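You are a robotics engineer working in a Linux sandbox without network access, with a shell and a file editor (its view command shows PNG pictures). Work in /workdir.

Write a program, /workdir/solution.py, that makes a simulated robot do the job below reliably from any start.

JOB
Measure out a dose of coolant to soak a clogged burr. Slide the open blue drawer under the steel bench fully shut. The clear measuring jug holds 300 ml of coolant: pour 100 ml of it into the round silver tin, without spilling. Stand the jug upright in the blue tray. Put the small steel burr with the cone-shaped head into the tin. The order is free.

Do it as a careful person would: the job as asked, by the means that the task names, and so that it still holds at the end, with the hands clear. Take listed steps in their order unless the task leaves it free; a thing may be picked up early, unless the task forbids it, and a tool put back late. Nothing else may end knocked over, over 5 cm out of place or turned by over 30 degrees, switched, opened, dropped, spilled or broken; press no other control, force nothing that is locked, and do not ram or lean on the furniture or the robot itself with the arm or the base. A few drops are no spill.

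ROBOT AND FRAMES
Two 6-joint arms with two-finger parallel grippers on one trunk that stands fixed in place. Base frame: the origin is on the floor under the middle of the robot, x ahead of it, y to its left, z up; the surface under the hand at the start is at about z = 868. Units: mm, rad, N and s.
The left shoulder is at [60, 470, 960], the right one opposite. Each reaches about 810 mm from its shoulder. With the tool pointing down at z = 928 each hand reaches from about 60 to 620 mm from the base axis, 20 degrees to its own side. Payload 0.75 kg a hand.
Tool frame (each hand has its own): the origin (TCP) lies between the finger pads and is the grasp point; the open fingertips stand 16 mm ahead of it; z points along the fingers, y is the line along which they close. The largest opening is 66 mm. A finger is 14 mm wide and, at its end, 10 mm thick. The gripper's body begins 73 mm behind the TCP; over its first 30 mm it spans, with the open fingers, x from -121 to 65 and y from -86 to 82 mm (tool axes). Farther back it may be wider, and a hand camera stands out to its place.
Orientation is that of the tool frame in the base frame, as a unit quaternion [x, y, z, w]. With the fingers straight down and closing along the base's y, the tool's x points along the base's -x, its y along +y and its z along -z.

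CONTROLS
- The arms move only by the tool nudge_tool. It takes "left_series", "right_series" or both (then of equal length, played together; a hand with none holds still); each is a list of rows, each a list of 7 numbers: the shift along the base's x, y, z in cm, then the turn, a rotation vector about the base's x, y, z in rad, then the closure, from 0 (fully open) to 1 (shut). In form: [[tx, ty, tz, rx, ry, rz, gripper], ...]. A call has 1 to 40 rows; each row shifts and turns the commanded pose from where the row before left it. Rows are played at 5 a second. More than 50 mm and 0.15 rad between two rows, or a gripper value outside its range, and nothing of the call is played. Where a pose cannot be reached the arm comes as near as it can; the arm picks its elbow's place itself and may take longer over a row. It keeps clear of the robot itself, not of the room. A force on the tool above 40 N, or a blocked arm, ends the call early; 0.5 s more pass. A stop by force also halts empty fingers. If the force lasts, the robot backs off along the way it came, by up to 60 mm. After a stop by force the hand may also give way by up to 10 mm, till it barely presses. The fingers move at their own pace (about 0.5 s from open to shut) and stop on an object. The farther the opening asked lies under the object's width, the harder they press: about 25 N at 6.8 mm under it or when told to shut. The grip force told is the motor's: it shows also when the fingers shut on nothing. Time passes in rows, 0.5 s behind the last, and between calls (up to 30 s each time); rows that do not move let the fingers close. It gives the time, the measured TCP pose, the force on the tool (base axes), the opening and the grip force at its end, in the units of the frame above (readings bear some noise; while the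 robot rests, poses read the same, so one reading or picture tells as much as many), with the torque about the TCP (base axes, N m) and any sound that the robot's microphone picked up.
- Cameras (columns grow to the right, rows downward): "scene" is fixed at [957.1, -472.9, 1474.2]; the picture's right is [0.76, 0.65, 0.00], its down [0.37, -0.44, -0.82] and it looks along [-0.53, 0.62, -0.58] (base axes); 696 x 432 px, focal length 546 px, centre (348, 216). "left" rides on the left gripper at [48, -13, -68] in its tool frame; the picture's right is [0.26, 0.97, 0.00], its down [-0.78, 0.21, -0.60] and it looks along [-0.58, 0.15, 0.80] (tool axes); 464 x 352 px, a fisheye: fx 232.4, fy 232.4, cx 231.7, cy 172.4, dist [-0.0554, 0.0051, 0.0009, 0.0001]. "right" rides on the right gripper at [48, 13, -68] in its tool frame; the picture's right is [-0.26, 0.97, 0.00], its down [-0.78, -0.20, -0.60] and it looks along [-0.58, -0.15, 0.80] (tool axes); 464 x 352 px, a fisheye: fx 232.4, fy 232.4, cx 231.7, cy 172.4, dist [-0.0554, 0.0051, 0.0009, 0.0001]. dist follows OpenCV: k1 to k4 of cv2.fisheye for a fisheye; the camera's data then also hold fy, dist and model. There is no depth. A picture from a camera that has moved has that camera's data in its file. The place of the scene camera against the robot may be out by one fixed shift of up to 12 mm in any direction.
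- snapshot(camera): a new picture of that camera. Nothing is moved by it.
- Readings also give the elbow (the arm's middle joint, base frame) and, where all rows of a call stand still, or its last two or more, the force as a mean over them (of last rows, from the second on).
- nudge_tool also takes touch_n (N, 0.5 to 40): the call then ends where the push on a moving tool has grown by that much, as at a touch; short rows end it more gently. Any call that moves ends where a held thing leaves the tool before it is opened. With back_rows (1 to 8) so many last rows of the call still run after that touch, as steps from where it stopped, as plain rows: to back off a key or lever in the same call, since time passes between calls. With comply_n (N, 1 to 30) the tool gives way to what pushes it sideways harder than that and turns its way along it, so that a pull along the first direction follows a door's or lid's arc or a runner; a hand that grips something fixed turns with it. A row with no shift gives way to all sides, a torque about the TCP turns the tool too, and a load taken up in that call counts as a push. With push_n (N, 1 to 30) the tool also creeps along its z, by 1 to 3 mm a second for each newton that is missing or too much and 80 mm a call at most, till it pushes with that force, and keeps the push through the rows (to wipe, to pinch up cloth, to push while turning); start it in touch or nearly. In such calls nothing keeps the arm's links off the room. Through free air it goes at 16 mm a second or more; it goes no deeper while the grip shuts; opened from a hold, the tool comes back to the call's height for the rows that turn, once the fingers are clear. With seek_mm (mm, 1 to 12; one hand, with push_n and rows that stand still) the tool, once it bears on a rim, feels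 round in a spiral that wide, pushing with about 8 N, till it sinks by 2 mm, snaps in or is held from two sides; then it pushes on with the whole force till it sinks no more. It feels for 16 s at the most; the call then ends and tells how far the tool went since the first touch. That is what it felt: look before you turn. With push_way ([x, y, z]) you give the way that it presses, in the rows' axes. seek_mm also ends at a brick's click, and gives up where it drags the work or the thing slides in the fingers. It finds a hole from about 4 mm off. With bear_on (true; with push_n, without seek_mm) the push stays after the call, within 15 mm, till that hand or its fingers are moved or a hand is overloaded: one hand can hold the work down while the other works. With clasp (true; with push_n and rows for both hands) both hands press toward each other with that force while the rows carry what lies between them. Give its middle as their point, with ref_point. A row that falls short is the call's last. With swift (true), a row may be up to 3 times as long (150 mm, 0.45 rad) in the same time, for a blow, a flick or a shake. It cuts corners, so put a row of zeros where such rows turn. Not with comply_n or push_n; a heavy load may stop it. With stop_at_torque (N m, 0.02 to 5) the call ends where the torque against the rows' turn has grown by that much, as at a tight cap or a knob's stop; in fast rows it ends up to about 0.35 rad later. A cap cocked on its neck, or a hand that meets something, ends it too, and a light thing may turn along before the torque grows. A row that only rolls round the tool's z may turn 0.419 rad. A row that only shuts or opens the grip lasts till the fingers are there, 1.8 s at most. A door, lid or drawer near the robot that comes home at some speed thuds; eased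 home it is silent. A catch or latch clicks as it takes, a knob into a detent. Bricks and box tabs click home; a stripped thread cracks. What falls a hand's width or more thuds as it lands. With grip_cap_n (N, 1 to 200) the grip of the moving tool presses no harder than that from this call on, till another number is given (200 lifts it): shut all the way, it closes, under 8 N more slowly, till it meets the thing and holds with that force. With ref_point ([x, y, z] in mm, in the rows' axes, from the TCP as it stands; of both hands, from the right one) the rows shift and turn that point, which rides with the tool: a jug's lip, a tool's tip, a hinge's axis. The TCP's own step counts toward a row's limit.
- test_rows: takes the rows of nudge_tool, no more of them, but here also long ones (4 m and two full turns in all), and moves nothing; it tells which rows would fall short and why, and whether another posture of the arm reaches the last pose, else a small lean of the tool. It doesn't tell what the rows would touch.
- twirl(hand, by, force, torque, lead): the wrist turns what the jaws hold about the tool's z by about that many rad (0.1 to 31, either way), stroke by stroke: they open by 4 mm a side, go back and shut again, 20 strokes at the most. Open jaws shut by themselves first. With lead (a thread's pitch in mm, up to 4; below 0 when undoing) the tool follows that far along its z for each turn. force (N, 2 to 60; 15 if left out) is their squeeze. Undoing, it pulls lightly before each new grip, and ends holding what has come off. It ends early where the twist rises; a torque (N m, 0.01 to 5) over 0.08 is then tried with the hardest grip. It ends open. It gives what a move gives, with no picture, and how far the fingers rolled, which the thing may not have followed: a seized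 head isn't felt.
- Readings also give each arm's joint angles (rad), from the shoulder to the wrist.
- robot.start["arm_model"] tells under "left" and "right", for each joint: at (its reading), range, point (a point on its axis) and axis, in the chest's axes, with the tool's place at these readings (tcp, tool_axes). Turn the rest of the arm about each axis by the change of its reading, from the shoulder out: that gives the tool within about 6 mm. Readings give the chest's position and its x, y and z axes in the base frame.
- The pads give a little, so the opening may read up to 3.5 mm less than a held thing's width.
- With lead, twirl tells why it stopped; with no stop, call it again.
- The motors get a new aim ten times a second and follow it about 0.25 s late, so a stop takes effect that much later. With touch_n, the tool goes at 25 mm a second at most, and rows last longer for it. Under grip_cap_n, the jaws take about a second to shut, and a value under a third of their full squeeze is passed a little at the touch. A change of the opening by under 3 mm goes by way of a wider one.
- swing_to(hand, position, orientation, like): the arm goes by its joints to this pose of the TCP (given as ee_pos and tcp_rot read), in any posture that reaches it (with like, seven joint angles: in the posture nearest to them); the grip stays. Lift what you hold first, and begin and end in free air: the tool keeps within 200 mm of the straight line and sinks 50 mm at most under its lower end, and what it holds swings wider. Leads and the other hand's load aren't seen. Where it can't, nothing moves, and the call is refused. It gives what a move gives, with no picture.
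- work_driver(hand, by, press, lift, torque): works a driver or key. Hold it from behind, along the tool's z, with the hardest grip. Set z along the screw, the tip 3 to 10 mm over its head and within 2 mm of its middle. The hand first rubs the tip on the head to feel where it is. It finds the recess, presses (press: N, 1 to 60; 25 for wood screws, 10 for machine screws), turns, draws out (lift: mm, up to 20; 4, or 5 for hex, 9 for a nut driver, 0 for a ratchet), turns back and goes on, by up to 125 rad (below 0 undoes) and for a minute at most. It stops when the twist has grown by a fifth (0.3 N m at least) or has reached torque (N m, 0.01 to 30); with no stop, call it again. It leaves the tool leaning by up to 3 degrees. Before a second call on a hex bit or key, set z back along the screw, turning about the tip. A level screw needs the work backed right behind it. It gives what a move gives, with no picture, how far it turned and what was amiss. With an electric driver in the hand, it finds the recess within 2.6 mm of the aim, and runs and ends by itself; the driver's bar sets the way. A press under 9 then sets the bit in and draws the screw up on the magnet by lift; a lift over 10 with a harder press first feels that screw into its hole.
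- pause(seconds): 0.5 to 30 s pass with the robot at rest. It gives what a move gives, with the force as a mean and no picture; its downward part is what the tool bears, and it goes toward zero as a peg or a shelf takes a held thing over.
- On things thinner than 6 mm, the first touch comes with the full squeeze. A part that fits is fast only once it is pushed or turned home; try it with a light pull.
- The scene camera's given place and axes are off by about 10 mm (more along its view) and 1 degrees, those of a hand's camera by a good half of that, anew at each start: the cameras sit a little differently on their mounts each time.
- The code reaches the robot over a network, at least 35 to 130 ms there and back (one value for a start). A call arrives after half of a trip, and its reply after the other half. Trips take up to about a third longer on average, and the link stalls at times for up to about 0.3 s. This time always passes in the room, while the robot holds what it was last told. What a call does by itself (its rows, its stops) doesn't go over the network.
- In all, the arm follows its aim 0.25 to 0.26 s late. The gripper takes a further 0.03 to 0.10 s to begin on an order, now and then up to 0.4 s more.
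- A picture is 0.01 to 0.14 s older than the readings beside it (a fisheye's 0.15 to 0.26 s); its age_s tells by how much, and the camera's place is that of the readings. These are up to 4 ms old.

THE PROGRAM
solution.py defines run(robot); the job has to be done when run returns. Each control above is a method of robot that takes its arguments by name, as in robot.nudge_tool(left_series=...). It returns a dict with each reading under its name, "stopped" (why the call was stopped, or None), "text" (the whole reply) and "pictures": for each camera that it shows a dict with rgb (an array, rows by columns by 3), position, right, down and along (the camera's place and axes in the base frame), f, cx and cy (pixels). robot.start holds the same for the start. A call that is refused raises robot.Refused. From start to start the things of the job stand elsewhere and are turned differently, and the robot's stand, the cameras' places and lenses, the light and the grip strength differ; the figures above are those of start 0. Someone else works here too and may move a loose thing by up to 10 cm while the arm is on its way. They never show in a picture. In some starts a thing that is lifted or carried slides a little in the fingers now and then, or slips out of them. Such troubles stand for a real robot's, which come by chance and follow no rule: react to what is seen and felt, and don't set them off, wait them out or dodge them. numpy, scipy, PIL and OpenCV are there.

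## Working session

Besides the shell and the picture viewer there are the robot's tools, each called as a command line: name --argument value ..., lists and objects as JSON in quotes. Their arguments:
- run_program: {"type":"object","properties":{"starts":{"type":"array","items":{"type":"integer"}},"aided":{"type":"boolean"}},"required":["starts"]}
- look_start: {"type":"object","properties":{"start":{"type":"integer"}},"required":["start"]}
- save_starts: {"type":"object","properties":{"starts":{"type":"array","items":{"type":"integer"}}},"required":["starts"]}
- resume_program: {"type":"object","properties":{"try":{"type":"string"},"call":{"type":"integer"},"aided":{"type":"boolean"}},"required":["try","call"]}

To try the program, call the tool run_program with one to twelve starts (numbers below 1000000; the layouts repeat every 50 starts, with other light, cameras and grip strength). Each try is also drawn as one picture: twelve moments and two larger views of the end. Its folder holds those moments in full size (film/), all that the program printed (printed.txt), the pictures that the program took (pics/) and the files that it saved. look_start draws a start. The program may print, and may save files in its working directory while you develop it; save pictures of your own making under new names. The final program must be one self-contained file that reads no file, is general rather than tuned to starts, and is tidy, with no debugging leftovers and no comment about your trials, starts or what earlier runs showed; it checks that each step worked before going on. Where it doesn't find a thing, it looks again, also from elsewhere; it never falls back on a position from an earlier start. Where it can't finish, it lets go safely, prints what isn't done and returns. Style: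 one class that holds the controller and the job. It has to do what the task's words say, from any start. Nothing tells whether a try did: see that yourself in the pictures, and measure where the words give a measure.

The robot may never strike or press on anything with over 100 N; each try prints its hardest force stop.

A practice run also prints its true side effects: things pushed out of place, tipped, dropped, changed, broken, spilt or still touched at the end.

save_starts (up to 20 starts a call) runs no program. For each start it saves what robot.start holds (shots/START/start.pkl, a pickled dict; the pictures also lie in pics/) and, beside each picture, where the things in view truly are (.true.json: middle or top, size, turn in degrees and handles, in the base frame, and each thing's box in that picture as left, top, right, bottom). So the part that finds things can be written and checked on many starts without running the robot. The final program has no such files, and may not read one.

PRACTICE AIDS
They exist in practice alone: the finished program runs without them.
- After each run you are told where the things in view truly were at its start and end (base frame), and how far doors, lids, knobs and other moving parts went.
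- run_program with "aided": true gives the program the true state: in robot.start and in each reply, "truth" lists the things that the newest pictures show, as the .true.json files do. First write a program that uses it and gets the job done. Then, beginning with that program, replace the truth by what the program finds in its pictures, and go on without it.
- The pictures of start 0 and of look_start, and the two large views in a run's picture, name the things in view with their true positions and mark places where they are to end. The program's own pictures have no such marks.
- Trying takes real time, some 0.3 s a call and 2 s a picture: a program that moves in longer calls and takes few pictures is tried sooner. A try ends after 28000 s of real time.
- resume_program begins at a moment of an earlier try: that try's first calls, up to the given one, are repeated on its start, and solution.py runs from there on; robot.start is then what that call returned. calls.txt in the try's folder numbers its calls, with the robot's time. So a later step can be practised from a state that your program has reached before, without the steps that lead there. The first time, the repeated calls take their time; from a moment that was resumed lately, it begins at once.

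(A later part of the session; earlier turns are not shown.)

View /workdir/dev/a.png

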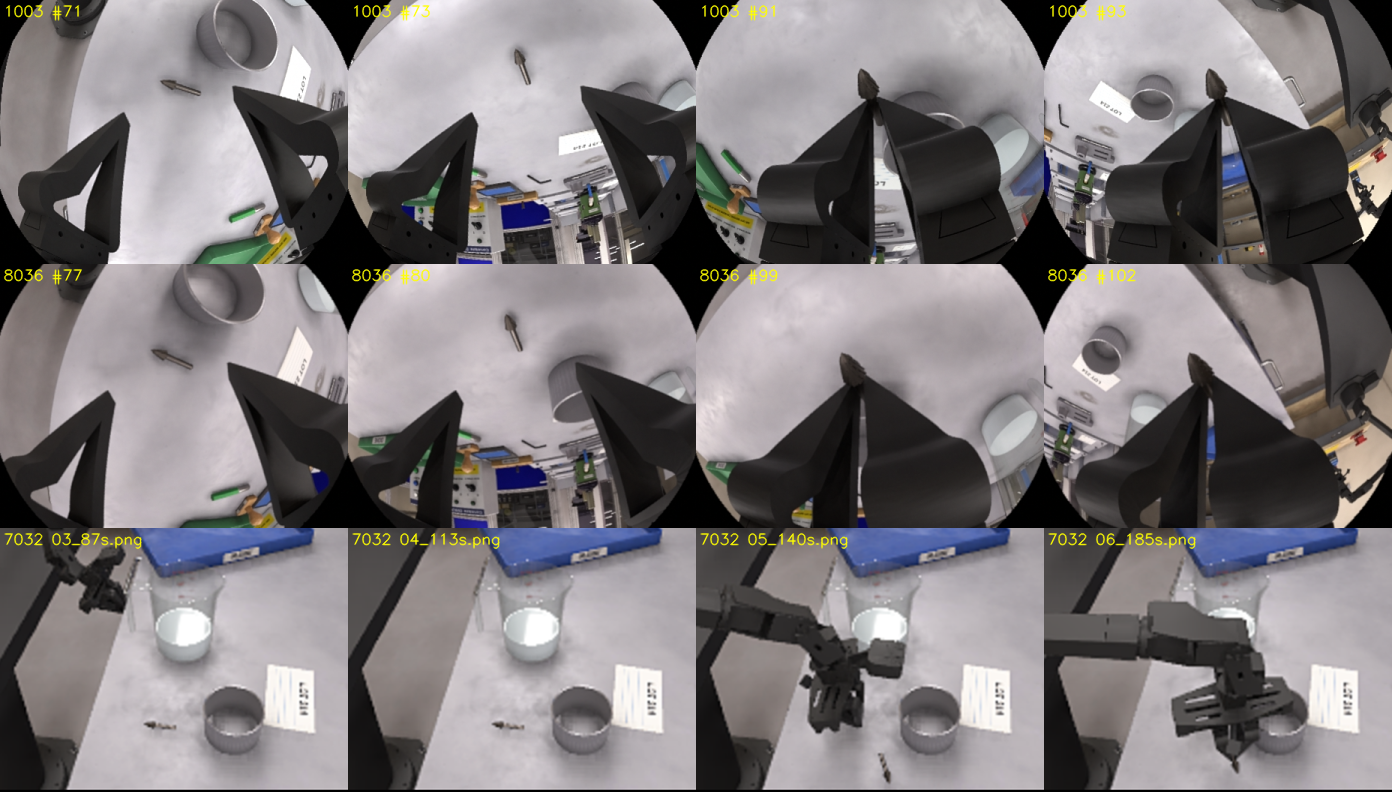

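```bash
cd /workdir; sed -n 56,86p runs/037_start2009/calls.txt | tr '\n' ';'; cmp solution.py dev/final_036.py && cat > solution.py <<'E'
def run(robot):
    print(robot.start["stopped"])
    print(robot.start["text"])
E
```

```text
56 111.7 s snapshot;57 114.3 s nudge_tool;58 114.5 s snapshot;59 115.8 s nudge_tool;60 116.6 s nudge_tool;61 118.7 s nudge_tool;62 120.3 s nudge_tool;63 121.4 s nudge_tool;64 122.4 s nudge_tool;65 123.5 s nudge_tool;66 124.5 s nudge_tool;67 125.6 s nudge_tool;68 126.4 s nudge_tool;69 127.7 s nudge_tool;70 129.1 s nudge_tool;71 131.2 s nudge_tool;72 137.1 s nudge_tool;73 137.2 s snapshot;74 141.9 s nudge_tool;75 142.8 s swing_to;76 144.0 s nudge_tool;77 147.4 s nudge_tool;78 148.8 s nudge_tool;79 151.9 s nudge_tool;80 152.0 s snapshot;81 153.2 s nudge_tool;82 155.1 s nudge_tool;83 155.2 s snapshot;84 161.0 s nudge_tool;85 167.6 s nudge_tool;86 167.8 s snapshot;
```

resume_program --try "037_start2009" --call 74

```text
start 2009: the program ran to its end; ended at 140 s after 0 calls; force stops 0; side effects: burr cone is still touched; picture: runs/038_start2009/film.png
truly, at the start (base frame, mm): left bench drawer middle [491.0, 200.0, 780.0], slid to 60.0 (shut 0.0, open 360.0); measuring jug middle [671.0, -66.0, 952.0], turned 5.0 degrees; offcut tin middle [598.0, -239.0, 905.0], turned -3.0 degrees; raw tray top [574.0, 250.0, 884.0], turned 146.0 degrees; cone burr middle [513.0, -300.0, 885.0], turned -90.0 degrees; hex key middle [440.0, 70.0, 751.0], turned -90.0 degrees; blue parts tray middle [574.0, 250.0, 900.0], turned 146.0 degrees
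truly, at the end (base frame, mm): left bench drawer middle [551.0, 200.0, 780.0], slid to -0.0 (shut 0.0, open 360.0); measuring jug middle [671.0, -66.0, 952.0], turned 5.0 degrees; offcut tin middle [598.0, -239.0, 905.0], turned -3.0 degrees; raw tray top [574.0, 250.0, 884.0], turned 146.0 degrees; cone burr middle [603.0, -235.0, 899.0], turned 139.0 degrees; index card middle [715.0, -220.0, 881.0], turned -96.0 degrees; plug gauge middle [720.0, -475.0, 887.0], turned -70.0 degrees; hex key middle [500.0, 70.0, 751.0], turned -90.0 degrees; raw casting middle [975.0, -200.0, 903.0], turned -82.0 degrees; blue parts tray middle [574.0, 250.0, 900.0], turned 146.0 degrees; right bench drawer middle [551.0, -660.0, 780.0], slid to 0.0 (shut 0.0, open 360.0)
truly, parts that move: left bench drawer slides from 0 (shut) to 360 (open) mm: 60 at the start, -0 to 60 on the way, -0 at the end; right bench drawer slides from 0 (shut) to 360 (open) mm: 0 at the start, 0 to 0 on the way, 0 at the end
None
time: 140.1
left_ee_pos: [305.2, 445.2, 1129.7]
left_tcp_rot: [-0.03, 0.984, -0.033, 0.17]
left_force: [3.6, -0.7, 0.7]
left_wrist_torque: [-0.05, -0.02, 0.04]
left_grip_width: 65.8
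left_gripper_force: 0.0
left_joint angles: [0.077, -0.572, 0.0, 1.897, 0.03, 1.471, 0.14]
left_elbow: [-52.1, 478.1, 1242.8]
right_ee_pos: [595.2, -243.1, 910.3]
right_tcp_rot: [0.915, 0.393, 0.094, -0.018]
right_force: [11.0, 4.8, 10.0]
right_wrist_torque: [-0.25, 0.37, 0.07]
right_grip_width: 4.9
right_gripper_force: 33.3
right_joint angles: [0.387, 0.738, 0.0, 0.949, 0.04, 1.265, 2.709]
right_elbow: [288.2, -378.6, 1143.9]
right joints allow a turn about the tool's z of: [0.349, -5.76]
chest position: [-0.2, 0.1, 960.1]
chest axes: [[1.0, 0.0, 0.0001], [0.0, 1.0, -0.0001], [-0.0001, 0.0001, 1.0]]
```

```bash
cd /workdir; cp dev/final_036.py solution.py; for r in runs/036_* runs/037_*; do cmp -s solution.py $r/solution.py || echo "differs: $r"; done; python -c "
import ast;t=ast.parse(open('solution.py').read());print('classes',[n.name for n in t.body if isinstance(n,ast.ClassDef)])"; grep -nE "open\(|truth|pickle|imwrite|\.save\(|np\.load" solution.py; grep -n "print(" solution.py; wc -l solution.py; tail -3 solution.py
```

```text
classes ['Job']
1792:                print(f"Trouble in trying to {task}: {trouble}")
1803:        print("Not done: " + "; ".join(undone) if undone else f"Done; the tin holds about {self.poured:.0f} ml.")
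1807 solution.py

def run(robot):
    Job(robot).work()
```

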